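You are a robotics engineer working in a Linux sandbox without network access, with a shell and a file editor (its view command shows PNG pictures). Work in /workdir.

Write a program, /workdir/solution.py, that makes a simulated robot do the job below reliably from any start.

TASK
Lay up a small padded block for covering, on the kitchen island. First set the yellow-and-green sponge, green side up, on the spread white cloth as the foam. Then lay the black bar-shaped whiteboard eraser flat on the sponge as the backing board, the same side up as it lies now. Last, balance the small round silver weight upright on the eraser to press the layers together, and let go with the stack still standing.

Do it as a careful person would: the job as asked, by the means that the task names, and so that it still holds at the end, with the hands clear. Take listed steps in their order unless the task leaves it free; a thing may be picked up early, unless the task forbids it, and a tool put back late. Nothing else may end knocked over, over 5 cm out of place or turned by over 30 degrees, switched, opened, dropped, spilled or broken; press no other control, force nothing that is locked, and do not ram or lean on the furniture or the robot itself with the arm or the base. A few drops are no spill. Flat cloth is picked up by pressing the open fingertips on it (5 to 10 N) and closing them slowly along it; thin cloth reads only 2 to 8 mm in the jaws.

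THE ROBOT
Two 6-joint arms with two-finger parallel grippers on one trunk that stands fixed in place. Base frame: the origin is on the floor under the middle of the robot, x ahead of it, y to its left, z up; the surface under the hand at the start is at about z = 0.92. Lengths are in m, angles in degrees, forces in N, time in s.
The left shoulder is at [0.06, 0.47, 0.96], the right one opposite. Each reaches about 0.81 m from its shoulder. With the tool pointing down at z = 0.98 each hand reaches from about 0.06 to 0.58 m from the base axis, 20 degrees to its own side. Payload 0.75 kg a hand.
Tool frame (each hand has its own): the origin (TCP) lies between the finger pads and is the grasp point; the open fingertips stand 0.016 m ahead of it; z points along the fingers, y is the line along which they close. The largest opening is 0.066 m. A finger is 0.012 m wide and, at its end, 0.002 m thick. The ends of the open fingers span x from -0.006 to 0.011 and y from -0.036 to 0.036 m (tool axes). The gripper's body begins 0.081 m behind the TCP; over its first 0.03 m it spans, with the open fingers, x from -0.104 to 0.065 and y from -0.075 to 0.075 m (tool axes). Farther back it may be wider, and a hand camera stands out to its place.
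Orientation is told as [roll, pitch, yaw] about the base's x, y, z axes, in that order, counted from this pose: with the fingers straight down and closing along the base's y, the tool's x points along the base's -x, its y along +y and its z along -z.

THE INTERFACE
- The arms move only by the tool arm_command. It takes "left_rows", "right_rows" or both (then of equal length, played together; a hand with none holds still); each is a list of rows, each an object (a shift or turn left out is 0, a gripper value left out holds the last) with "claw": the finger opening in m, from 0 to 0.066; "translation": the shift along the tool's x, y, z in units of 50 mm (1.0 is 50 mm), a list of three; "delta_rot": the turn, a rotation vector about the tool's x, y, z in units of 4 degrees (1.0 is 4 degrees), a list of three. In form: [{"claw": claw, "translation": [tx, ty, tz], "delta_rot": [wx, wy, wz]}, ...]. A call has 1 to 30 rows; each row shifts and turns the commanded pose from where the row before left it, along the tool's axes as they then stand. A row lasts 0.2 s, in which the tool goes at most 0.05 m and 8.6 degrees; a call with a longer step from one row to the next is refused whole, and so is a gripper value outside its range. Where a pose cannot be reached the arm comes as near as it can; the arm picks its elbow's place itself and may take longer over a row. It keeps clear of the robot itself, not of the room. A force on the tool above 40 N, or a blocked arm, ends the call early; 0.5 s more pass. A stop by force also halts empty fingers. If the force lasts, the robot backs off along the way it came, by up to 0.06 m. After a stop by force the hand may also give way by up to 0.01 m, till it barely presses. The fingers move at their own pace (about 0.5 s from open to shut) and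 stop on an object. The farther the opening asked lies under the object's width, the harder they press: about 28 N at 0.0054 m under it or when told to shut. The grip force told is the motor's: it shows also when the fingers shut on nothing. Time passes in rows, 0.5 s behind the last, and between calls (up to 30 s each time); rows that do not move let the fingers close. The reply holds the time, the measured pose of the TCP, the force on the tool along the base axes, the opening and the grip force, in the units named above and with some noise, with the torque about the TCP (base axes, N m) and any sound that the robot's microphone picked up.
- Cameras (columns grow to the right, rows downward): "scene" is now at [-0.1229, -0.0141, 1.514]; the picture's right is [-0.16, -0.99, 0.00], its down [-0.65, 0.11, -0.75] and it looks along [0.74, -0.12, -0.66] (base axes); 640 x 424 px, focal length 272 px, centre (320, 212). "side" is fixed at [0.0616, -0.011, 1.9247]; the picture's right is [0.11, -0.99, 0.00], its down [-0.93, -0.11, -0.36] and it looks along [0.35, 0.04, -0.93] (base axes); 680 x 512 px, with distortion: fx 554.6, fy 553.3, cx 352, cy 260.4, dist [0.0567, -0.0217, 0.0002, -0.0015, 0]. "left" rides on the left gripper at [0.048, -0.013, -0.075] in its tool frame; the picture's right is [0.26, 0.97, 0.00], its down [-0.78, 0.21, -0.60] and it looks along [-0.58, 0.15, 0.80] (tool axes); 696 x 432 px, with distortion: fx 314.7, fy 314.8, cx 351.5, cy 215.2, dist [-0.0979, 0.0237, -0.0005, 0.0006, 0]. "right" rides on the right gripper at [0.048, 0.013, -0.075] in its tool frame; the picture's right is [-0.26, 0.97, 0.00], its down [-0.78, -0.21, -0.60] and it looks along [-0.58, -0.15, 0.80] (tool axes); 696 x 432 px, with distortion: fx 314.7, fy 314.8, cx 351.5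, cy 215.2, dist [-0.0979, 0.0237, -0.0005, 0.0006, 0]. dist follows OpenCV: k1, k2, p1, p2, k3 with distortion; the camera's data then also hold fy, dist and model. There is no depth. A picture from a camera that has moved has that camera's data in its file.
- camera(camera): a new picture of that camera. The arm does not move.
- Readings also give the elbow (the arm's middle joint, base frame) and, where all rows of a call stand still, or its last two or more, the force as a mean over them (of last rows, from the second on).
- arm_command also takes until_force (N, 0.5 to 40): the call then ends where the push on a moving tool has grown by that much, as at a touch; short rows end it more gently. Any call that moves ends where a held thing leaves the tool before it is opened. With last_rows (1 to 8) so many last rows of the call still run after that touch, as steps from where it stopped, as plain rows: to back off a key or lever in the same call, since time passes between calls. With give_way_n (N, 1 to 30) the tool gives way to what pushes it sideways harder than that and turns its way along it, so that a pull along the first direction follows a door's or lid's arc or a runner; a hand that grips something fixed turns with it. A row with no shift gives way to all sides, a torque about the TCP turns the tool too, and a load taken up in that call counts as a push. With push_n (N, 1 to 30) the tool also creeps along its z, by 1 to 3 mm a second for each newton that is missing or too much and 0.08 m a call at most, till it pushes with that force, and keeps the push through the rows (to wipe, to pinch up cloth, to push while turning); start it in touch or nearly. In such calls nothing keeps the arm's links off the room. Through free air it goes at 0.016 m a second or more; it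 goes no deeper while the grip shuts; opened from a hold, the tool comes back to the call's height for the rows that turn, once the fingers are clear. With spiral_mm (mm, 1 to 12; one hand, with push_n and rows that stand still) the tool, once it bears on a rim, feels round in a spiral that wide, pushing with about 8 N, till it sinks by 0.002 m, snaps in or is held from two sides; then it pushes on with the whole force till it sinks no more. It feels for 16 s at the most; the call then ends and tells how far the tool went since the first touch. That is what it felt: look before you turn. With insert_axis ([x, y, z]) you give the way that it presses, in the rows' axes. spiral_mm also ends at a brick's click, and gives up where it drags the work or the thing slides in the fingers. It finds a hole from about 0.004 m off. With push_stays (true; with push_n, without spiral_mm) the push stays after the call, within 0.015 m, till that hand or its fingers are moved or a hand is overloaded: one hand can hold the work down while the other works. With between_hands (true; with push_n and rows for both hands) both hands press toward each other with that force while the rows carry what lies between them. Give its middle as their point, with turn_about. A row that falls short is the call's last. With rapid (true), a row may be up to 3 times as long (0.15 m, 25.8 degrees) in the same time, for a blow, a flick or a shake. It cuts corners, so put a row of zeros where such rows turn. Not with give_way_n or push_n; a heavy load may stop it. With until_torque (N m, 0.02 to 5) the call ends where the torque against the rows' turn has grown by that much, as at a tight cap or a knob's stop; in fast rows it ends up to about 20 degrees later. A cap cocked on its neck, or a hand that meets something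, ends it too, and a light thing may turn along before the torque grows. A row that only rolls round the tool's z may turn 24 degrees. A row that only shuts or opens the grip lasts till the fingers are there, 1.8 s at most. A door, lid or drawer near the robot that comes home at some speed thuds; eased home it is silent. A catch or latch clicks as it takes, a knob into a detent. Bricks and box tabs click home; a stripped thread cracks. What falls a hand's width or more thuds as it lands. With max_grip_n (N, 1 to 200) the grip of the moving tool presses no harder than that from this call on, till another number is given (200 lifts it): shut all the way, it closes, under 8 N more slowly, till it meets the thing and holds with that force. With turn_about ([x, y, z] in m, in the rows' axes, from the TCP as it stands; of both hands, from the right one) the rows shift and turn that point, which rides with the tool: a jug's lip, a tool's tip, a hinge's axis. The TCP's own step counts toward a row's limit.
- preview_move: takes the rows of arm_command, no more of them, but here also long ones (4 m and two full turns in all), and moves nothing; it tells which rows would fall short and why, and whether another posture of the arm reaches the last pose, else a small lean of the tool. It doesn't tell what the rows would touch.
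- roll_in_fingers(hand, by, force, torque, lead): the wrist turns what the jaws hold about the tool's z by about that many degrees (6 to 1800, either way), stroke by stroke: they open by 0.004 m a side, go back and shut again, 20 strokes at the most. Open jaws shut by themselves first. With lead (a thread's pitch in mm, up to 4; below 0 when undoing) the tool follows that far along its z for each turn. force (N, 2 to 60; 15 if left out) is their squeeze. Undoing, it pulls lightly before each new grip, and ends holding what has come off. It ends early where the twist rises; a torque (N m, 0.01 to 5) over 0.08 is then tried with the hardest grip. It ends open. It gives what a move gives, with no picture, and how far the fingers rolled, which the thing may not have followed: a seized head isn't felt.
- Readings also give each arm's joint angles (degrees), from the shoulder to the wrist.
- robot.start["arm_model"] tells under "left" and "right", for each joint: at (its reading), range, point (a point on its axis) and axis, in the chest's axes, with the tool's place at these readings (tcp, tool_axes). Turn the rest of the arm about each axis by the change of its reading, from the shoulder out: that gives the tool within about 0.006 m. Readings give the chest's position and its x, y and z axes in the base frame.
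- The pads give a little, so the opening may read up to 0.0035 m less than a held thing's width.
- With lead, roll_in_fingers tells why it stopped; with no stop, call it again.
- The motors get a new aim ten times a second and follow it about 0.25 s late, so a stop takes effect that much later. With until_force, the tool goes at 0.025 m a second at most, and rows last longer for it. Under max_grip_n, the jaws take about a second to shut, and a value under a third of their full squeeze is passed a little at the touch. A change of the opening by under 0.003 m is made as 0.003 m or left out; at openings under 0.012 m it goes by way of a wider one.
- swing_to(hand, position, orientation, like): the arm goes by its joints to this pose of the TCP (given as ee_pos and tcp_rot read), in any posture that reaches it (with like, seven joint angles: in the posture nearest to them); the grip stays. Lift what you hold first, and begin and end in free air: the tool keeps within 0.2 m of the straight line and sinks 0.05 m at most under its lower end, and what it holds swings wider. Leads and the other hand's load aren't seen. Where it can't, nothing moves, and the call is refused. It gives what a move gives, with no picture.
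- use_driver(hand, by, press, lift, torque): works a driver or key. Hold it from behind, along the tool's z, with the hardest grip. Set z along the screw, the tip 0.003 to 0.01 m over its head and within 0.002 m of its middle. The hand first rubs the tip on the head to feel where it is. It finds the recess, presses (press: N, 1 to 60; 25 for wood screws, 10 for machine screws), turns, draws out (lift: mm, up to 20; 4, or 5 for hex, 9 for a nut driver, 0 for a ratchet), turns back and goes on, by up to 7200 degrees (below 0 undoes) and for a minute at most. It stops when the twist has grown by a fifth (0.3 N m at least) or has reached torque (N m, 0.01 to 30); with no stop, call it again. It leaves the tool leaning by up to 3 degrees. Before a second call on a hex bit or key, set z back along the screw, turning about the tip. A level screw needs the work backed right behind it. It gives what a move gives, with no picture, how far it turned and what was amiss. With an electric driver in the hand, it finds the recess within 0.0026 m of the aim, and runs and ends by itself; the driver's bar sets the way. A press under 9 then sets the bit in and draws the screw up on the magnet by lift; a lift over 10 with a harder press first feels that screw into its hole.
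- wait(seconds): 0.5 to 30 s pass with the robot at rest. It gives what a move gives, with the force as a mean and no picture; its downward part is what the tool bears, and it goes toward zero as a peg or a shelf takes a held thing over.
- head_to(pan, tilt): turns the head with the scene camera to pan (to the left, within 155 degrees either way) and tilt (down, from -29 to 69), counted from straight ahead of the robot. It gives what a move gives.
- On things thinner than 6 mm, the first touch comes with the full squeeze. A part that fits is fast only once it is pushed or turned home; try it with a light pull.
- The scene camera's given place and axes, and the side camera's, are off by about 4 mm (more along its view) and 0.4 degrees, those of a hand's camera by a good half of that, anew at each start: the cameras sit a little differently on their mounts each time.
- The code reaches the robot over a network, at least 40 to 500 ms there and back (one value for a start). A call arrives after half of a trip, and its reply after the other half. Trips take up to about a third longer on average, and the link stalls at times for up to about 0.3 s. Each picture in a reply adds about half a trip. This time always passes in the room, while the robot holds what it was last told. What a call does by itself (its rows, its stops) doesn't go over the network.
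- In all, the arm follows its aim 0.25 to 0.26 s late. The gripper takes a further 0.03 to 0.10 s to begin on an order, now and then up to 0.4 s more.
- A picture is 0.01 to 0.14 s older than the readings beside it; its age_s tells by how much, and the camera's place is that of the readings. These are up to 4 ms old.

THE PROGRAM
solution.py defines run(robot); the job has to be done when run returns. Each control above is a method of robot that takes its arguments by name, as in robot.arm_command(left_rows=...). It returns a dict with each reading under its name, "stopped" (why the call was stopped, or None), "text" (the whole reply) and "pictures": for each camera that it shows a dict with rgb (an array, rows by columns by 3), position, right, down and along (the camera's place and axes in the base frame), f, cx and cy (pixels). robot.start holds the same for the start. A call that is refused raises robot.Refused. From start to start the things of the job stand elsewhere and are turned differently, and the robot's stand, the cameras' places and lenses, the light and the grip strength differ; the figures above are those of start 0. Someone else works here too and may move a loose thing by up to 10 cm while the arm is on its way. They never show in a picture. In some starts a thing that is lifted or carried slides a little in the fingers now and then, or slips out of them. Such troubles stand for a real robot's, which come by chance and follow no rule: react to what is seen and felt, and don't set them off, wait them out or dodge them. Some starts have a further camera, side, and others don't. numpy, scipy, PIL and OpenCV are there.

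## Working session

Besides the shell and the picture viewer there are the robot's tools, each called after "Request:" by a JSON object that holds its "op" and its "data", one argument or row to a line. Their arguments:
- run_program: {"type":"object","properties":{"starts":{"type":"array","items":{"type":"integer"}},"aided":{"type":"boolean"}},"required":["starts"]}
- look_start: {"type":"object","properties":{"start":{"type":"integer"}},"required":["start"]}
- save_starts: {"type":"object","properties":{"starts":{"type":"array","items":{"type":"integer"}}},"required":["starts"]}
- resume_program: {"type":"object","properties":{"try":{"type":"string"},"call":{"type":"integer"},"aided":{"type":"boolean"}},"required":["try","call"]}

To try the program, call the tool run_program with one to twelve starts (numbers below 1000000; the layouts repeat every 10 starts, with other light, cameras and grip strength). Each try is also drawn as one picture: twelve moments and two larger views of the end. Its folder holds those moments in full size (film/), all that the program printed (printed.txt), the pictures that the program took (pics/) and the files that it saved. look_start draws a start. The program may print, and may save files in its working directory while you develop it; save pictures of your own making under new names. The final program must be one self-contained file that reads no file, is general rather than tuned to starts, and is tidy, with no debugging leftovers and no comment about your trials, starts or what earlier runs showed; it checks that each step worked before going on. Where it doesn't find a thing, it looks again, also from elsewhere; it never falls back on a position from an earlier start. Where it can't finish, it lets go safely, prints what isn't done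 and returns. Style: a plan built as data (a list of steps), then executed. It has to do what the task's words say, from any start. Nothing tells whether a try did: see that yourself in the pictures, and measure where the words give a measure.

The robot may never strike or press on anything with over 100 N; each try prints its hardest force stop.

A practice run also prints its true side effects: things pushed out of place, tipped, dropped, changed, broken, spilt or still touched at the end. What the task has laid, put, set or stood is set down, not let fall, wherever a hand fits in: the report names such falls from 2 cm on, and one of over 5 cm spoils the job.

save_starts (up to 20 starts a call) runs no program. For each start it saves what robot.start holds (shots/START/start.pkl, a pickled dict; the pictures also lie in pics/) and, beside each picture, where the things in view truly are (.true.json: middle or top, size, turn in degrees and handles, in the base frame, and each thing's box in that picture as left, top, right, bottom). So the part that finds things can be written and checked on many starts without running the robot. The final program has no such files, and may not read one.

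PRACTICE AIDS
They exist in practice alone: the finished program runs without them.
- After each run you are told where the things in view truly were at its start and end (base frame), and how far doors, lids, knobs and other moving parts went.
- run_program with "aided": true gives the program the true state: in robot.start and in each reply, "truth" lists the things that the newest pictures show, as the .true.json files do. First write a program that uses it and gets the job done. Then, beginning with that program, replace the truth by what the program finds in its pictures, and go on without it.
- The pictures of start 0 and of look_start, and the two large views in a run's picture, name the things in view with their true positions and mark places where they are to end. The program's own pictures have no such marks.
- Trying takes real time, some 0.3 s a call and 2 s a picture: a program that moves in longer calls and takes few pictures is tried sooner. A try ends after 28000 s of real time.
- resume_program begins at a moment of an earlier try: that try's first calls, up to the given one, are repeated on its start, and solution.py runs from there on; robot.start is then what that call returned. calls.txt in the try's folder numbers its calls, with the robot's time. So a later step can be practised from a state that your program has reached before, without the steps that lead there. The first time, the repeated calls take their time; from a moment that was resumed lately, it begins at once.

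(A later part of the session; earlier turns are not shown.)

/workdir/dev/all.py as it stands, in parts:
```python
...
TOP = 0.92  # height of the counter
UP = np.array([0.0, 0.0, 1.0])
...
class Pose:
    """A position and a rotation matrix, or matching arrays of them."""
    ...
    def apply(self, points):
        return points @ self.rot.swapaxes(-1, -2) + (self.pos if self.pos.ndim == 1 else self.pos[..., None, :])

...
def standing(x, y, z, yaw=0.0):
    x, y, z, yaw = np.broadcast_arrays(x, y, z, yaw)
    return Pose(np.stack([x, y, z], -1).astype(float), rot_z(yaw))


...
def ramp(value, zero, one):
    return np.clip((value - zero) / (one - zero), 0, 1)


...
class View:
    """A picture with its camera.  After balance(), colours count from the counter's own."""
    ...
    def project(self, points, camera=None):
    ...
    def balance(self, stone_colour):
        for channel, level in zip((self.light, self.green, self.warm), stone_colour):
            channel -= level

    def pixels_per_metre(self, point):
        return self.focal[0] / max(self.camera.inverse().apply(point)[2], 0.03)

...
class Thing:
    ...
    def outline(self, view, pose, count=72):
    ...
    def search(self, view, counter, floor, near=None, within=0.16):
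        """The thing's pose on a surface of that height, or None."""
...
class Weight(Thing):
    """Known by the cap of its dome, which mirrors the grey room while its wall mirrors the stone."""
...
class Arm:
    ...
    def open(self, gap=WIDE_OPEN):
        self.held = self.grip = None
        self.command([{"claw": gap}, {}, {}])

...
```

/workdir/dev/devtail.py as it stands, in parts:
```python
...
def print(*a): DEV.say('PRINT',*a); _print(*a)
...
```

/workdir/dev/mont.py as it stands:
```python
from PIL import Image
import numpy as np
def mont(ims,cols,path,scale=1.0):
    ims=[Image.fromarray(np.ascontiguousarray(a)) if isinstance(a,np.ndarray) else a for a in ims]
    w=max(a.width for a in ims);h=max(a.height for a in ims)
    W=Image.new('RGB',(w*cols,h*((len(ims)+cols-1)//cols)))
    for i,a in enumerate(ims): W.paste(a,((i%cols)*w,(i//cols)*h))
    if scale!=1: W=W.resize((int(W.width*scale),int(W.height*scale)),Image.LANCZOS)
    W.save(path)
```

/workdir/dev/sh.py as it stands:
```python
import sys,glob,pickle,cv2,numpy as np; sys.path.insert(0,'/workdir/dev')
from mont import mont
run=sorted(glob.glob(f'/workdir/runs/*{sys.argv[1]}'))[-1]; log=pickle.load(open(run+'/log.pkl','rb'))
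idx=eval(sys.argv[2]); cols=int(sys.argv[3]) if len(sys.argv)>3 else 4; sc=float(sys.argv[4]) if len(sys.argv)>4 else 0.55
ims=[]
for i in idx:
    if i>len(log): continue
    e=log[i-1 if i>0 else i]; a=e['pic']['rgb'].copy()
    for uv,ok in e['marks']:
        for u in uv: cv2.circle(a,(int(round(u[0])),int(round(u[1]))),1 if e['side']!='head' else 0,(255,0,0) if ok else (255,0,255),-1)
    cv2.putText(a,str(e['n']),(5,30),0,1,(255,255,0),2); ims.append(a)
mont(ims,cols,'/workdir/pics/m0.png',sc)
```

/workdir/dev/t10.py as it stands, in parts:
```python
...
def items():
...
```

Request:
{"op": "run_program", "data": {
  "starts": [7,5],
  "aided": true
}}

```text
start 7: the program ran to its end; ended at 113 s after 62 calls; force stops 0; side effects: none; picture: runs/013_start7/film.png
truly, at the start (base frame, m): sponge middle [0.496, -0.306, 0.936]; dish cloth middle [0.523, -0.082, 0.923], its own corners [[0.41, 0.007, 0.924], [0.431, -0.189, 0.923], [0.629, -0.168, 0.923], [0.607, 0.028, 0.923]], 100% lying open; whiteboard eraser middle [0.337, -0.159, 0.933], turned 25.0 degrees; napkin weight middle [0.47, 0.133, 0.933], turned -18.0 degrees; squeezed lime wedge middle [0.464, -0.52, 0.952], turned -90.0 degrees; squeezed lime wedge middle [0.494, -0.58, 0.952], turned -40.0 degrees; butcher block board middle [0.424, -0.645, 0.932], turned -90.0 degrees; squeezed lime wedge middle [0.464, -0.64, 0.952], turned 10.0 degrees
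truly, at the end (base frame, m): sponge middle [0.527, -0.098, 0.941]; dish cloth middle [0.523, -0.082, 0.923], its own corners [[0.41, 0.007, 0.924], [0.431, -0.189, 0.923], [0.629, -0.168, 0.923], [0.607, 0.028, 0.923]], 100% lying open; whiteboard eraser middle [0.53, -0.097, 0.97], turned 39.0 degrees; napkin weight middle [0.47, 0.133, 0.933], turned -18.0 degrees; butcher block board middle [0.424, -0.645, 0.932], turned -90.0 degrees; squeezed lime wedge middle [0.464, -0.64, 0.952], turned 10.0 degrees; squeezed lime wedge middle [0.464, -0.52, 0.952], turned -90.0 degrees; squeezed lime wedge middle [0.494, -0.58, 0.952], turned -40.0 degrees
LEG sponge stack right cost 0.64 yaw/roll/tilt [  2.9   0.  -25. ] -> [ -0.   0. -25.] to [533.1 -74.  924.9]
LEG eraser stack right cost 0.64 yaw/roll/tilt [-30.2   0.  -25. ] -> [  1.1   0.  -25. ] to [534.  -89.5 955.5]
LEG weight shift left cost 2.02 yaw/roll/tilt [-6.6  0.  -5. ] -> [-6.4  0.  -5. ] to [360.  60. 920.]
elf.take(thing, leg)
    ~~~~~~~~~^^^^^^^^^^^^
  File "solution.py", line 1014, in take
    (self.shoehorn if thing.size[1] > WIDE_OPEN - 0.01 else self.straddle)(arm, thing, leg.grip)
    ~~~~~~~~~~~~~~~~~~~~~~~~~~~~~~~~~~~~~~~~~~~~~~~~~~~~~~~~~~~~~~~~~~~~~~^^^^^^^^^^^^^^^^^^^^^^
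  File "solution.py", line 993, in straddle
    self.steer(arm, thing, grip, (0.003, 0.004, 0.0025), 0.005)
    ~~~~~~~~~~^^^^^^^^^^^^^^^^^^^^^^^^^^^^^^^^^^^^^^^^^^^^^^^^^
  File "solution.py", line 974, in steer
    self.track(arm, thing)
    ~~~~~~~~~~^^^^^^^^^^^^
  File "solution.py", line 939, in track
    raise Trouble(f"the {thing.name} is not where it was")
<run_path>.Trouble: the weight is not where it was

start 5: the program ran to its end; ended at 47 s after 21 calls; force stops 0; side effects: none; picture: runs/013_start5/film.png
truly, at the start (base frame, m): sponge middle [0.486, -0.102, 0.936]; dish cloth middle [0.523, 0.118, 0.923], its own corners [[0.41, 0.207, 0.924], [0.431, 0.011, 0.923], [0.629, 0.032, 0.923], [0.607, 0.228, 0.923]], 100% lying open; whiteboard eraser middle [0.334, -0.087, 0.933], turned -107.0 degrees; napkin weight middle [0.373, 0.166, 0.933], turned -56.0 degrees; butcher block board middle [0.402, -0.445, 0.932], turned -90.0 degrees; squeezed lime wedge middle [0.442, -0.44, 0.952], turned 10.0 degrees; squeezed lime wedge middle [0.472, -0.38, 0.952], turned -40.0 degrees; squeezed lime wedge middle [0.442, -0.32, 0.952], turned -90.0 degrees
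truly, at the end (base frame, m): sponge middle [0.467, -0.088, 0.936]; dish cloth middle [0.523, 0.118, 0.923], its own corners [[0.41, 0.207, 0.924], [0.431, 0.011, 0.923], [0.629, 0.032, 0.923], [0.607, 0.228, 0.923]], 100% lying open; whiteboard eraser middle [0.334, -0.087, 0.933], turned -107.0 degrees; napkin weight middle [0.373, 0.166, 0.933], turned -56.0 degrees; squeezed lime wedge middle [0.442, -0.32, 0.952], turned -90.0 degrees; squeezed lime wedge middle [0.472, -0.38, 0.952], turned -40.0 degrees; butcher block board middle [0.402, -0.445, 0.932], turned -90.0 degrees; squeezed lime wedge middle [0.442, -0.44, 0.952], turned 10.0 degrees
LEG sponge slide right cost 2.94 yaw/roll/tilt [-36.9   0.  -20. ] -> [-27.8   0.  -20. ] to [450. -90. 920.]
the sponge has been moved
LEG sponge stack left cost 2.02 yaw/roll/tilt [ -5.8   0.  -45. ] -> [ -0.   0. -45.] to [526.7 117.6 924.9]
ke
    (self.shoehorn if thing.size[1] > WIDE_OPEN - 0.01 else self.straddle)(arm, thing, leg.grip)
    ~~~~~~~~~~~~~~~~~~~~~~~~~~~~~~~~~~~~~~~~~~~~~~~~~~~~~~~~~~~~~~~~~~~~~~^^^^^^^^^^^^^^^^^^^^^^
  File "solution.py", line 1001, in shoehorn
    self.steer(arm, thing, rolled(grip, thing, side, roll, 0.004, -0.008), (0.005, 0.003, 0.0025), 0.004)
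    ~~~~~~~~~~^^^^^^^^^^^^^^^^^^^^^^^^^^^^^^^^^^^^^^^^^^^^^^^^^^^^^^^^^^^^^^^^^^^^^^^^^^^^^^^^^^^^^^^^^^^
  File "solution.py", line 974, in steer
    self.track(arm, thing)
    ~~~~~~~~~~^^^^^^^^^^^^
  File "solution.py", line 939, in track
    raise Trouble(f"the {thing.name} is not where it was")
<run_path>.Trouble: the sponge is not where it was
```

```bash
cd /workdir; cat runs/013_start7/dev.txt | cut -c1-190 | sed -n '22,200p'; python dev/sh.py start7 'range(9,33)' 6 0.42
```

```text
gap 0.0498 5.3
   held sponge (0.77, 0.82, 0.82) (array([ 1.5,  0. , -1.7]), array([-0.1, -2.8,  0.3]))
#8 right reg None err [9.1 6.6 2. ] [ 2.  -2.  -3.1] bend 91 gap 0.0483
   held sponge (0.81, 0.81, 0.82) (array([ 1.6,  0.2, -1.7]), array([-0. , -2.9,  0.6]))
#9 right reg (72, 78) err [11.5  5.7  1.6] [ 1.9 -2.  -2.8] bend 48 gap 0.0483
   miss [-11.9  -2.3  -0.3] 0.0
   held sponge (0.81, 0.84, 0.82) (array([ 1.6,  0.2, -1.7]), array([-0. , -2.9,  0.6]))
#10 right reg (92, 103) err [12.1  4.6  1.7] [ 2.  -2.  -2.8] bend 45 gap 0.0483
   miss [ 1.1 -0.8  1.6] 0.0
   miss [ 1.5 -1.1 -0.6] 0.0
   held sponge (0.89, 0.81, 0.82) (array([ 1.4, -0. , -0. ]), array([ 0.1, -1.9,  0.6]))
#11 right reg (116, 130) err [11.7  5.   1.4] [ 1.9 -2.  -3. ] bend 48 gap 0.0483
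#12 right reg (125, 151) err [12.3  4.2  1.3] [ 2.  -2.  -2.7] bend 48 gap 0.0661
   found sponge (1.0, 0.77, 0.92) (array([535.4, -73.8, 924.8]), 40.2) vs truth [8.4 8.2] scores None
#13 right reg (191, 201) err [11.6  5.6  1.8] [ 1.8 -2.1 -2.8] bend 49 gap 0.0661
   found sponge (0.97, 0.99, 1.0) (array([534. , -89.5, 924.5]), 39.7) vs truth [7.  8.5] scores None
#14 head
   found cloth (0.86, 0.96, 0.57) (array([533.6, -73.9, 919.9]), 6.3) vs truth [10.6  8.1] scores None
   found sponge (0.93, 0.94, 1.0) (array([534.8, -90.9, 924.4]), 45.3) vs truth [7.8 7.1] scores None
   found eraser (1.0, 0.99, 1.0) (array([ 341.3, -152. ,  920. ]), 24.2) vs truth [4.3 7. ] scores None
   found weight None (array([471., 142., 920.]), 0.0) vs truth [1. 9.] scores None
LEG eraser stack right cost 0.64 yaw/roll/tilt [-30.2   0.  -25. ] -> [  1.1   0.  -25. ] to [534.  -89.5 955.5]
#15 right reg (179, 179) err [10.2  7.1  0.4] [ 2.  -2.2 -2.4] bend 100 gap 0.0661
   found eraser (0.97, 0.99, 1.0) (array([ 342. , -151.5,  919.8]), 24.7) vs truth [5.  7.5] scores None
#16 right reg (94, 94) err [10.   6.7  0.5] [ 2.  -2.1 -2.5] bend 101 gap 0.0661
   found eraser (0.98, 0.99, 0.98) (array([ 342.1, -151.5,  919.7]), 24.7) vs truth [5.1 7.5] scores None
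   miss [-0.1 -1.   1.5] 0.1
#17 right reg (33, 33) err [10.2  6.6  0.6] [ 2.  -2.1 -2.7] bend 102 gap 0.0661
   found eraser (0.96, 0.97, 0.97) (array([ 342.4, -151.5,  919.9]), 24.8) vs truth [5.4 7.5] scores None
   miss [-1.9 -0.3 -2.9] 1.1
#18 right reg (38, 38) err [10.1  6.6  0.8] [ 2.1 -2.1 -2.6] bend 102 gap 0.0661
   found eraser (1.0, 0.99, 0.96) (array([ 342.3, -151.5,  920. ]), 24.7) vs truth [5.3 7.5] scores None
   miss [1.3 1.1 2.6] 0.7
#19 right reg (34, 34) err [10.1  6.6  0.5] [ 2.  -2.1 -2.6] bend 102 gap 0.0661
   found eraser (0.98, 0.98, 0.97) (array([ 342.2, -151.5,  920. ]), 24.7) vs truth [5.2 7.5] scores None
   miss [-0.8 -1.  -0.5] 0.3
gap 0.0293 23.1
   held eraser (0.91, 0.99, 0.93) (array([ 0.5, -0.2,  0.8]), array([ 0.2,  0.5, -0.2]))
#20 right reg (113, 114) err [10.2  6.8  0.5] [ 2.  -2.2 -2.5] bend 101 gap 0.0293
   held eraser (0.93, 0.99, 0.93) (array([ 0.9, -0.4,  0.6]), array([ 0.2, -0.3,  0. ]))
#21 right reg (105, 108) err [10.8  5.6  1.7] [ 1.9 -2.  -2.6] bend 47 gap 0.0293
   found sponge (0.83, 1.0, 0.06) (array([532.9, -90.5, 924.5]), 39.9) vs truth [5.9 7.5] scores None
   miss [-11.9   1.9   3.5] 0.0
   held eraser (0.96, 0.97, 0.93) (array([ 1.2, -0.4,  0.6]), array([ 0.2, -0. , -0. ]))
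#22 right reg (77, 84) err [10.9  5.6  1.7] [ 1.9 -2.1 -2.7] bend 45 gap 0.0293
   found sponge (0.89, 1.0, 0.1) (array([533.5, -89.9, 924.3]), 39.8) vs truth [6.5 8.1] scores None
   miss [-0.1 -0.5  0.2] 0.0
   miss [ 2.7 -0.9 -0.1] 0.0
   held eraser (0.93, 0.95, 0.93) (array([ 1.4, -0.4,  0.2]), array([ 0.1, -0.7, -0.1]))
#23 right reg (79, 82) err [11.8  5.5  1.7] [ 1.9 -2.  -2.8] bend 48 gap 0.0293
#24 right reg (98, 100) err [11.8  5.5  1.7] [ 1.9 -2.  -2.9] bend 48 gap 0.0661
   found eraser (0.98, 0.92, 1.0) (array([537.6, -88.3, 956.1]), 39.1) vs truth [7.6 8.7] scores None
#25 right reg (201, 220) err [10.9  5.7  2. ] [ 1.9 -2.1 -2.7] bend 48 gap 0.0661
   found eraser (0.98, 1.0, 1.0) (array([538.5, -87.6, 955.1]), 39.6) vs truth [8.5 9.4] scores None
#26 head
   found cloth (0.87, 0.96, 0.55) (array([533.6, -74. , 919.9]), 6.2) vs truth [10.6  8. ] scores None
   found sponge (0.83, 0.97, 0.13) (array([535.9, -91.1, 924.3]), 38.8) vs truth [8.9 6.9] scores None
   found eraser (0.76, 0.86, 1.0) (array([543.4, -88. , 955.1]), 34.8) vs truth [13.4  9. ] scores None
   found weight None (array([471., 142., 920.]), 0.0) vs truth [1. 9.] scores None
LEG weight shift left cost 2.02 yaw/roll/tilt [-6.6  0.  -5. ] -> [-6.4  0.  -5. ] to [360.  60. 920.]
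#27 left reg (217, 220) err [-3.4 14.5  1.7] [-1.4  1.4  0.9] bend 45 gap 0.0661
   found weight (0.56, 0.81, 1.0) (array([477.9, 141.4, 919.9]), -45.0) vs truth [7.9 8.4] scores None
#28 left reg (191, 193) err [-3.6 14.6  0.9] [-1.4  1.3  1. ] bend 49 gap 0.0661
   found weight (0.5, 0.75, 1.0) (array([477.8, 141.8, 919.7]), -45.0) vs truth [7.8 8.8] scores None
   miss [0.4 0.8 0.4] 0.3
#29 left reg (163, 169) err [-3.5 14.7  0.4] [-1.4  1.3  1.2] bend 53 gap 0.0661
   found weight (0.0, 0.01, 0.59) None vs truth None scores [0.54, 0.2, 0.17, 0.15]
PRINT elf.take(thing, leg)
    ~~~~~~~~~^^^^^^^^^^^^
  File "solution.py", line 1014, in take
    (self.shoehorn if thing.size[1] > WIDE_OPEN - 0.01 else self.straddle)(arm, thing, leg.grip)
    ~~~~~~~~~~~~~~~~~~~~~~~~~~~~~~~~~~~~~~~~~~~~~~~~~~~~~~~~~~~~~~~~~~~~~~^^^^^^^^^^^^^^^^^^^^^^
  File "solution.py", line 993, in straddle
    self.steer(arm, thing, grip, (0.003, 0.004, 0.0025), 0.005)
    ~~~~~~~~~~^^^^^^^^^^^^^^^^^^^^^^^^^^^^^^^^^^^^^^^^^^^^^^^^^
  File "solution.py", line 974, in steer
    self.track(arm, thing)
    ~~~~~~~~~~^^^^^^^^^^^^
  File "solution.py", line 939, in track
    raise Trouble(f"the {thing.name} is not where it was")
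<run_path>.Trouble: the weight is not where it was
```

View /workdir/pics/m0.png

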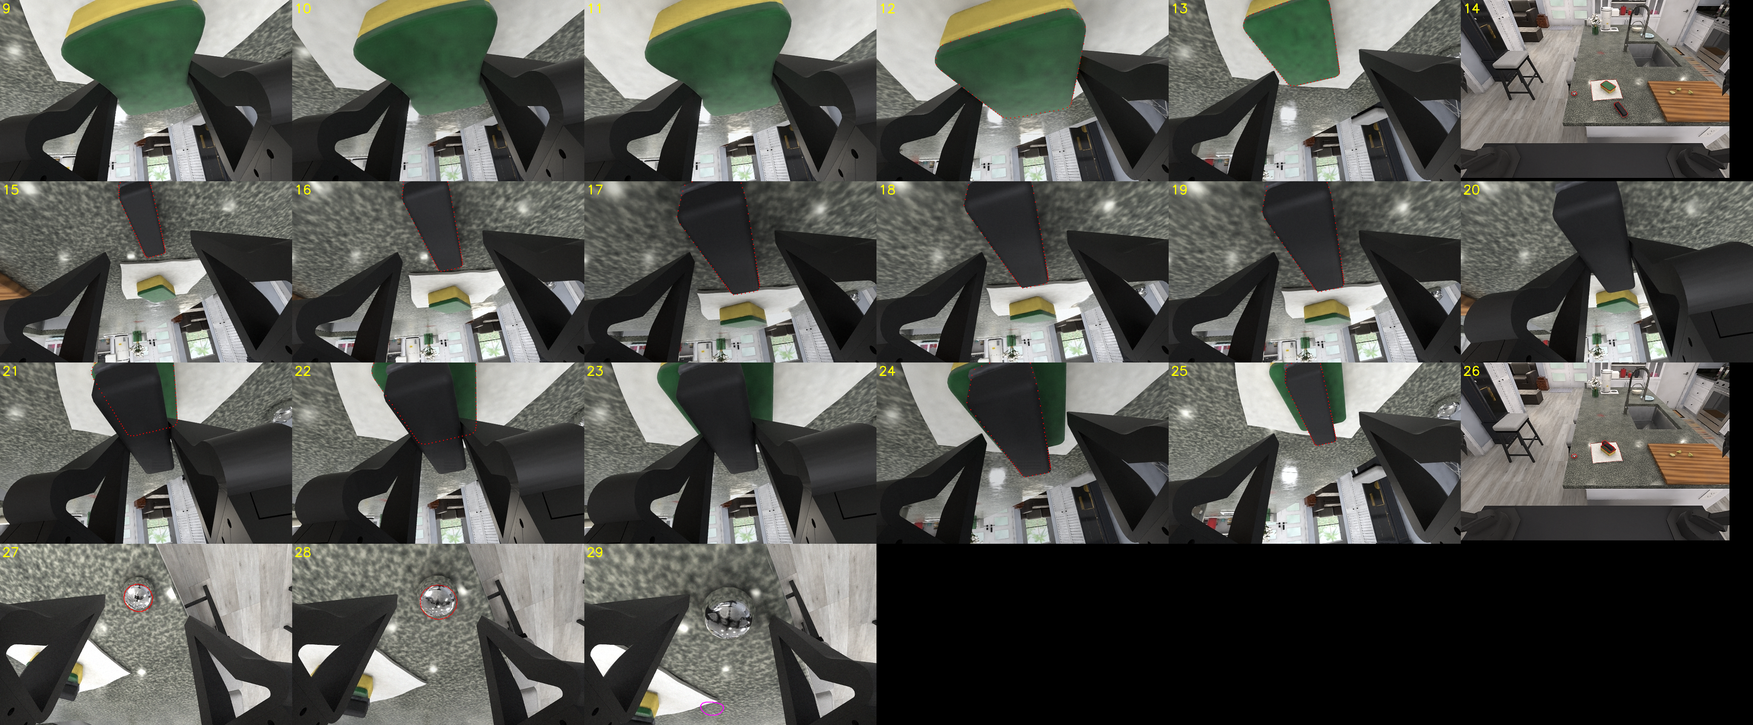

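```bash
cd /workdir; cat runs/013_start5/dev.txt | cut -c1-190 | head -40; python dev/sh.py start5 'range(1,10)' 4 0.6
```

```text
#1 head
   found cloth (0.82, 1.0, 1.0) (array([526.7, 117.6, 919.9]), 5.7) vs truth [ 3.7 -0.4] scores [0.92]
   found sponge (0.99, 0.95, 1.0) (array([ 486.6, -100.8,  920. ]), 108.4) vs truth [0.6 1.2] scores [0.9]
   found eraser (0.93, 0.97, 1.0) (array([332.3, -86.7, 920. ]), 73.1) vs truth [-1.7  0.3] scores [0.85, 0.39, 0.39, 0.36]
   found weight None (array([369., 166., 920.]), 0.0) vs truth [-4. -0.] scores [0.89, 0.37, 0.36, 0.27]
LEG sponge slide right cost 2.94 yaw/roll/tilt [-36.9   0.  -20. ] -> [-27.8   0.  -20. ] to [450. -90. 920.]
#2 right reg (167, 168) err [ 2.2  2.3 -0.3] [-3.6  0.7  2.5] bend 43 gap 0.066
   found sponge (0.94, 1.0, 0.89) (array([ 484.3, -101.1,  919.3]), -75.4) vs truth [-1.7  0.9] scores None
#3 right reg (80, 84) err [ 2.4  2.4 -0.7] [-3.7  0.7  3. ] bend 53 gap 0.0341
   found sponge (0.98, 1.0, 0.81) (array([ 485. , -101.3,  919.2]), -75.5) vs truth [-1.   0.7] scores None
   miss [-1.9 -0.2  0.5] 0.8
#4 right reg (144, 144) err [ 2.8  2.1 -1.4] [-3.7  0.6  3.1] bend 59 gap 0.066
   found sponge (0.95, 1.0, 0.98) (array([466.3, -86.7, 919.2]), -58.5) vs truth [-0.7  1.3] scores None
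PRINT the sponge has been moved
LEG sponge stack left cost 2.02 yaw/roll/tilt [ -5.8   0.  -45. ] -> [ -0.   0. -45.] to [526.7 117.6 924.9]
#5 left reg (215, 216) err [ 0.2 -3.7  1.4] [-2.6 -1.   2.3] bend 54 gap 0.066
   found sponge (1.0, 0.82, 0.99) (array([466.8, -88.6, 918.7]), -58.5) vs truth [-0.2 -0.6] scores None
#6 left reg (178, 188) err [-0.6 -4.8  1.7] [-2.7 -1.4  1.9] bend 40 gap 0.066
   found sponge (0.88, 0.66, 0.98) (array([467.7, -89.6, 919.4]), -58.5) vs truth [ 0.7 -1.6] scores None
   miss [-0.4 -0.8 -0.6] 1.0
#7 left reg (90, 98) err [-0.5 -5.2  1.6] [-2.7 -1.4  1.9] bend 41 gap 0.066
   found sponge (0.59, 0.48, 1.0) None vs truth None scores [0.48]
PRINT ke
    (self.shoehorn if thing.size[1] > WIDE_OPEN - 0.01 else self.straddle)(arm, thing, leg.grip)
    ~~~~~~~~~~~~~~~~~~~~~~~~~~~~~~~~~~~~~~~~~~~~~~~~~~~~~~~~~~~~~~~~~~~~~~^^^^^^^^^^^^^^^^^^^^^^
  File "solution.py", line 1001, in shoehorn
    self.steer(arm, thing, rolled(grip, thing, side, roll, 0.004, -0.008), (0.005, 0.003, 0.0025), 0.004)
    ~~~~~~~~~~^^^^^^^^^^^^^^^^^^^^^^^^^^^^^^^^^^^^^^^^^^^^^^^^^^^^^^^^^^^^^^^^^^^^^^^^^^^^^^^^^^^^^^^^^^^
  File "solution.py", line 974, in steer
    self.track(arm, thing)
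    ~~~~~~~~~~^^^^^^^^^^^^
  File "solution.py", line 939, in track
    raise Trouble(f"the {thing.name} is not where it was")
<run_path>.Trouble: the sponge is not where it was
```

View /workdir/pics/m0.png

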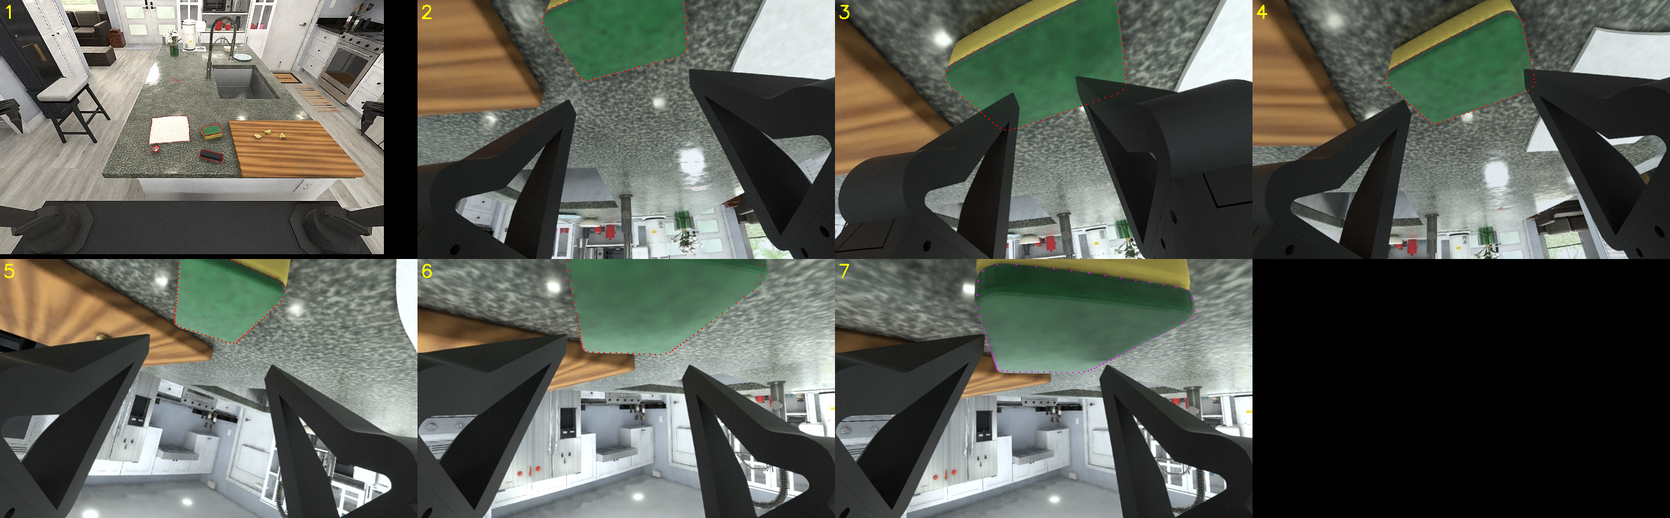

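```bash
cd /workdir; cat > dev/tw.py <<'E'
import sys,pickle,cv2,numpy as np; sys.path.insert(0,'/workdir/dev')
from all import *
from mont import mont
log=pickle.load(open('runs/013_start7/log.pkl','rb'))
ims=[]
for n in (27,28,29):
    e=log[n-1]; v=View(e['pic']); v.camera=Pose(*e['camera']); v.balance(e['colour'])
    w=Weight(); p=standing(.4778,.1416,TOP); c=v.project(p.pos+0.013*UP); r=int(0.04*v.pixels_per_metre(p.pos))
    x,y=int(c[0]),int(c[1])
    def crop(a): return cv2.resize(a[max(y-r,0):y+r,x-r:x+r],(400,400),interpolation=cv2.INTER_CUBIC)
    g=lambda a,lo,hi: cv2.cvtColor((ramp(a,lo,hi)*255).astype(np.uint8),cv2.COLOR_GRAY2RGB)
    ims+= [crop(v.rgb),crop(g(v.green,-0.1,0.05)),crop(g(v.warm,-0.25,0.15)),crop(g(v.light,-1,1))]
mont(ims,4,'pics/m0.png',1)
E
python dev/tw.py
```

```text
(no output)
```

View /workdir/pics/m0.png

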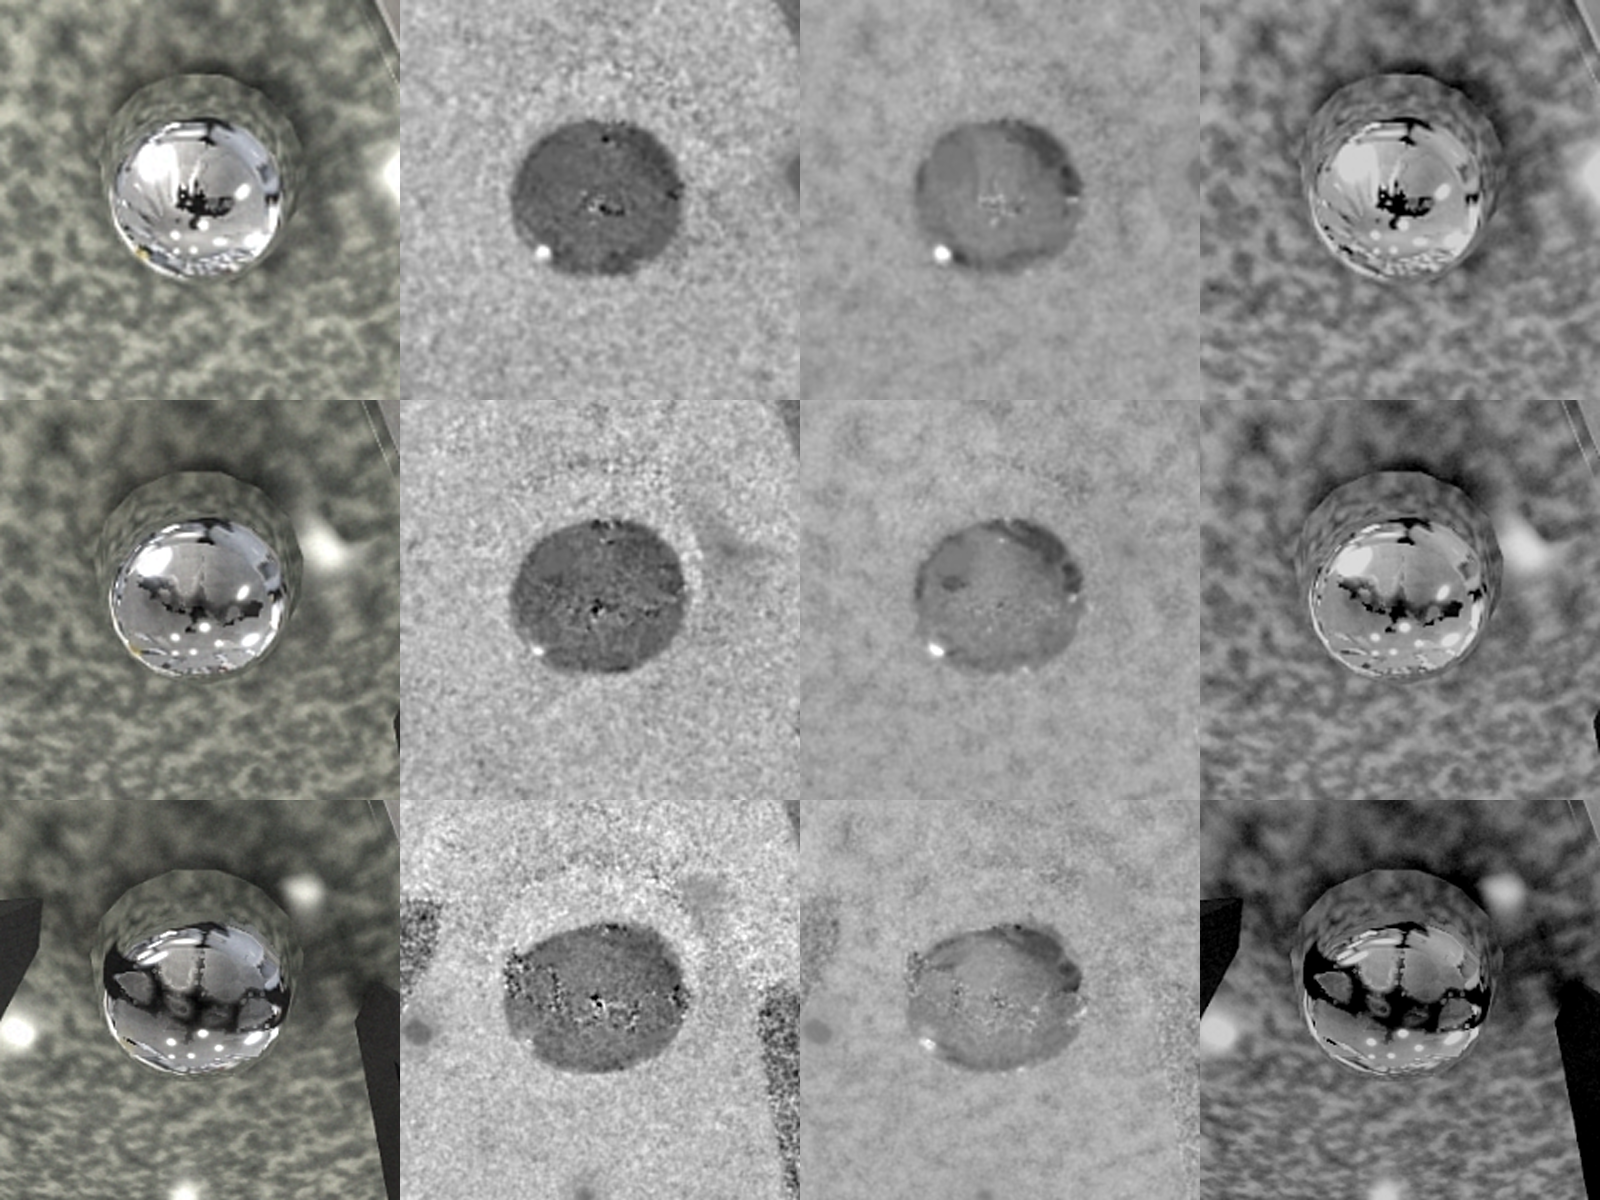

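```bash
cd /workdir; cat dev/t10.py; ls runs/005_start3 runs/005_start3/pics | head -60; cat shots/0/pics/*scene*.true.json | python -c "
import json,sys
for t in json.load(sys.stdin) if True else []:
    print(t)" 2>&1 | head -20
```

```text
import sys,pickle,json,glob,time; sys.path.insert(0,'/workdir/dev')
from all import *
from mont import mont
np.set_printoptions(precision=1,suppress=True,linewidth=200)
CL={'sponge':Sponge,'whiteboard eraser':Eraser,'napkin weight':Weight,'dish cloth':Cloth}
class Stub:
    def camera(self,camera): return {'pictures':{camera:self.pic}}
def draw(a,v,th,p,col):
    for u in v.project(p.apply(th.outline(v,p)[0])): cv2.circle(a,(int(round(u[0])),int(round(u[1]))),1,col,-1)
def items():
  for s in (0,2,4,9):
    log,T=pickle.load(open(f'/workdir/runs/005_start{s}/log.pkl','rb'))
    r=Stub(); r.start=pickle.load(open(f'/workdir/shots/{s}/start.pkl','rb'))
    sv=View(log[0]['pic']); C=Counter(sv); arms={h:Arm(r,h) for h in SHOULDER}
    for e in log[1:]:
        if e['tag']=='claw': continue
        a=arms[e['side']]; r.pic=e['pic']; a.gap=e['gap']
        t0=time.time(); v=a.picture(); col=C.colour_in(v); v.balance(col); ok=C.register(v)
        if ok: a.learn(v.camera@a.mount.inverse())
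        yield s,e,T,C,sv,a,v,ok,time.time()-t0
if __name__=='__main__':
    ims={k:[] for k in CL}; keep=[]
    for s,e,T,C,sv,a,v,ok,dt in items():
        th=CL[e['tag']](); t=T[e['tag']]
        p=th.search(v,C,TOP,np.array(t['centre']))
        im=e['pic']['rgb'].copy(); im[v.clear==0]//=2; im[v.clear==0,2]+=60
        line=f"{s} {e['tag'][:3]} {ok} {getattr(v,'quality',None)} {dt:.1f}s fs {a.fsup:.2f} m {np.array(a.mount_errors[-1:])*1000} err {a.error.pos*1000} {np.degrees(vector_of(a.error.rot))} {th.scores[:2]} {getattr(th,'last',None)}"
        if p is None and hasattr(th,"lastpose"): draw(im,v,th,th.lastpose,(255,0,255))
        if p is not None: draw(im,v,th,p,(255,0,0)); line+=f" {(p.pos-t['centre'])[:2]*1000} z {(p.pos[2]-TOP)*1000:.1f} yaw {np.degrees(p.yaw)%180:.1f}"
        print(line); ims[e['tag']].append(im)
    for k,l in ims.items(): mont(l,4,f'/workdir/pics/h_{k[:3]}.png',0.62)
time_s
thingsls: cannot access 'runs/005_start3': No such file or directory
ls: cannot access 'runs/005_start3/pics': No such file or directory
```

```bash
cd /workdir; python - <<'E'
import json,glob
f=glob.glob('shots/0/pics/*scene*.true.json')[0]
for t in json.load(open(f))['things']: print(t)
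E
cat > dev/tw2.py <<'E'
import sys,pickle,cv2,numpy as np; sys.path.insert(0,'/workdir/dev')
from all import *
from t10 import items
from mont import mont
data=[]
for s,e,T,C,sv,a,v,ok,dt in items():
    if e['tag']=='napkin weight' and ok:
        p=Weight().search(v,C,TOP,np.array(T['napkin weight']['centre']))
        print(s,p and p.pos)
        if p is not None: data.append((f'005_{s}',v,p.pos))
log=pickle.load(open('runs/013_start7/log.pkl','rb'))
for n in (27,28,29):
    e=log[n-1]; v=View(e['pic']); v.camera=Pose(*e['camera']); v.balance(e['colour']); v.clear=e['clear'].astype(np.float32)
    data.append(('013',v,np.array([.4778,.1416,TOP])))
pickle.dump(data,open('dev/wdata.pkl','wb'))
ims=[]
for k,v,pos in data:
    w=Weight(); p=standing(*pos[:2],TOP); c=v.project(p.pos+0.013*UP); r=int(0.035*v.pixels_per_metre(p.pos))
    M=np.array([[150/r,0,150-c[0]*150/r],[0,150/r,150-c[1]*150/r]])
    for a in (v.rgb,cv2.cvtColor((ramp(v.green,-0.1,0.05)*255).astype(np.uint8),cv2.COLOR_GRAY2RGB)):
        a=cv2.warpAffine(a,M,(300,300),flags=cv2.INTER_CUBIC)
        for u in v.project(p.apply(w.outline(v,p)[0])): cv2.circle(a,tuple((M@[*u,1]).round().astype(int)),1,(255,0,0),-1)
        ims.append(a)
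mont(ims,6,'pics/m0.png',1)
E
python dev/tw2.py
```

```text
{'name': 'sponge', 'centre': [0.491, -0.319, 0.936], 'corners': [[0.54, -0.297, 0.937], [0.452, -0.282, 0.949], [0.442, -0.341, 0.923], [0.53, -0.356, 0.923]], 'top_z': 0.952, 'box': [372, 201, 399, 228]}
{'name': 'dish cloth', 'centre': [0.523, -0.132, 0.923], 'corners': [[0.629, -0.218, 0.923], [0.607, -0.022, 0.923], [0.41, -0.043, 0.924], [0.431, -0.239, 0.923]], 'top_z': 0.925, 'own_corners': [[0.41, -0.043, 0.924], [0.431, -0.239, 0.923], [0.629, -0.218, 0.923], [0.607, -0.022, 0.923]], 'lies_open': 1.0, 'box': [289, 194, 365, 247]}
{'name': 'whiteboard eraser', 'centre': [0.37, -0.307, 0.933], 'size': [0.1, 0.03, 0.026], 'yaw': -72.0, 'tilt': 0, 'foot_top_z': [0.92, 0.946], 'box': [377, 232, 412, 256]}
{'name': 'napkin weight', 'centre': [0.588, 0.063, 0.933], 'size': [0.04, 0.04, 0.027], 'yaw': -139.0, 'tilt': 0, 'foot_top_z': [0.92, 0.947], 'box': [258, 204, 270, 215]}
{'name': 'squeezed lime wedge', 'centre': [0.537, -0.57, 0.952], 'size': [0.033, 0.026, 0.016], 'yaw': -90.0, 'tilt': 0, 'foot_top_z': [0.944, 0.96]}
{'name': 'squeezed lime wedge', 'centre': [0.567, -0.63, 0.952], 'size': [0.033, 0.026, 0.016], 'yaw': -40.0, 'tilt': 0, 'foot_top_z': [0.944, 0.96]}
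{'name': 'butcher block board', 'centre': [0.497, -0.695, 0.932], 'size': [0.49, 0.34, 0.024], 'yaw': -90.0, 'tilt': 0, 'foot_top_z': [0.92, 0.944], 'box': [403, 166, 595, 250]}
{'name': 'squeezed lime wedge', 'centre': [0.537, -0.69, 0.952], 'size': [0.033, 0.026, 0.016], 'yaw': 10.0, 'tilt': 0, 'foot_top_z': [0.944, 0.96], 'box': [481, 186, 490, 193]}
0 [0.6 0.1 0.9]
0 [0.6 0.1 0.9]
0 [0.6 0.1 0.9]
0 [0.6 0.1 0.9]
2 [0.7 0.1 0.9]
2 [0.7 0.1 0.9]
2 None
2 [0.7 0.1 0.9]
4 [0.7 0.2 0.9]
4 None
4 [0.6 0.1 0.9]
4 [0.6 0.  0.9]
9 [0.4 0.2 0.9]
9 [0.4 0.2 0.9]
9 [0.4 0.2 0.9]
9 [0.4 0.2 0.9]
```

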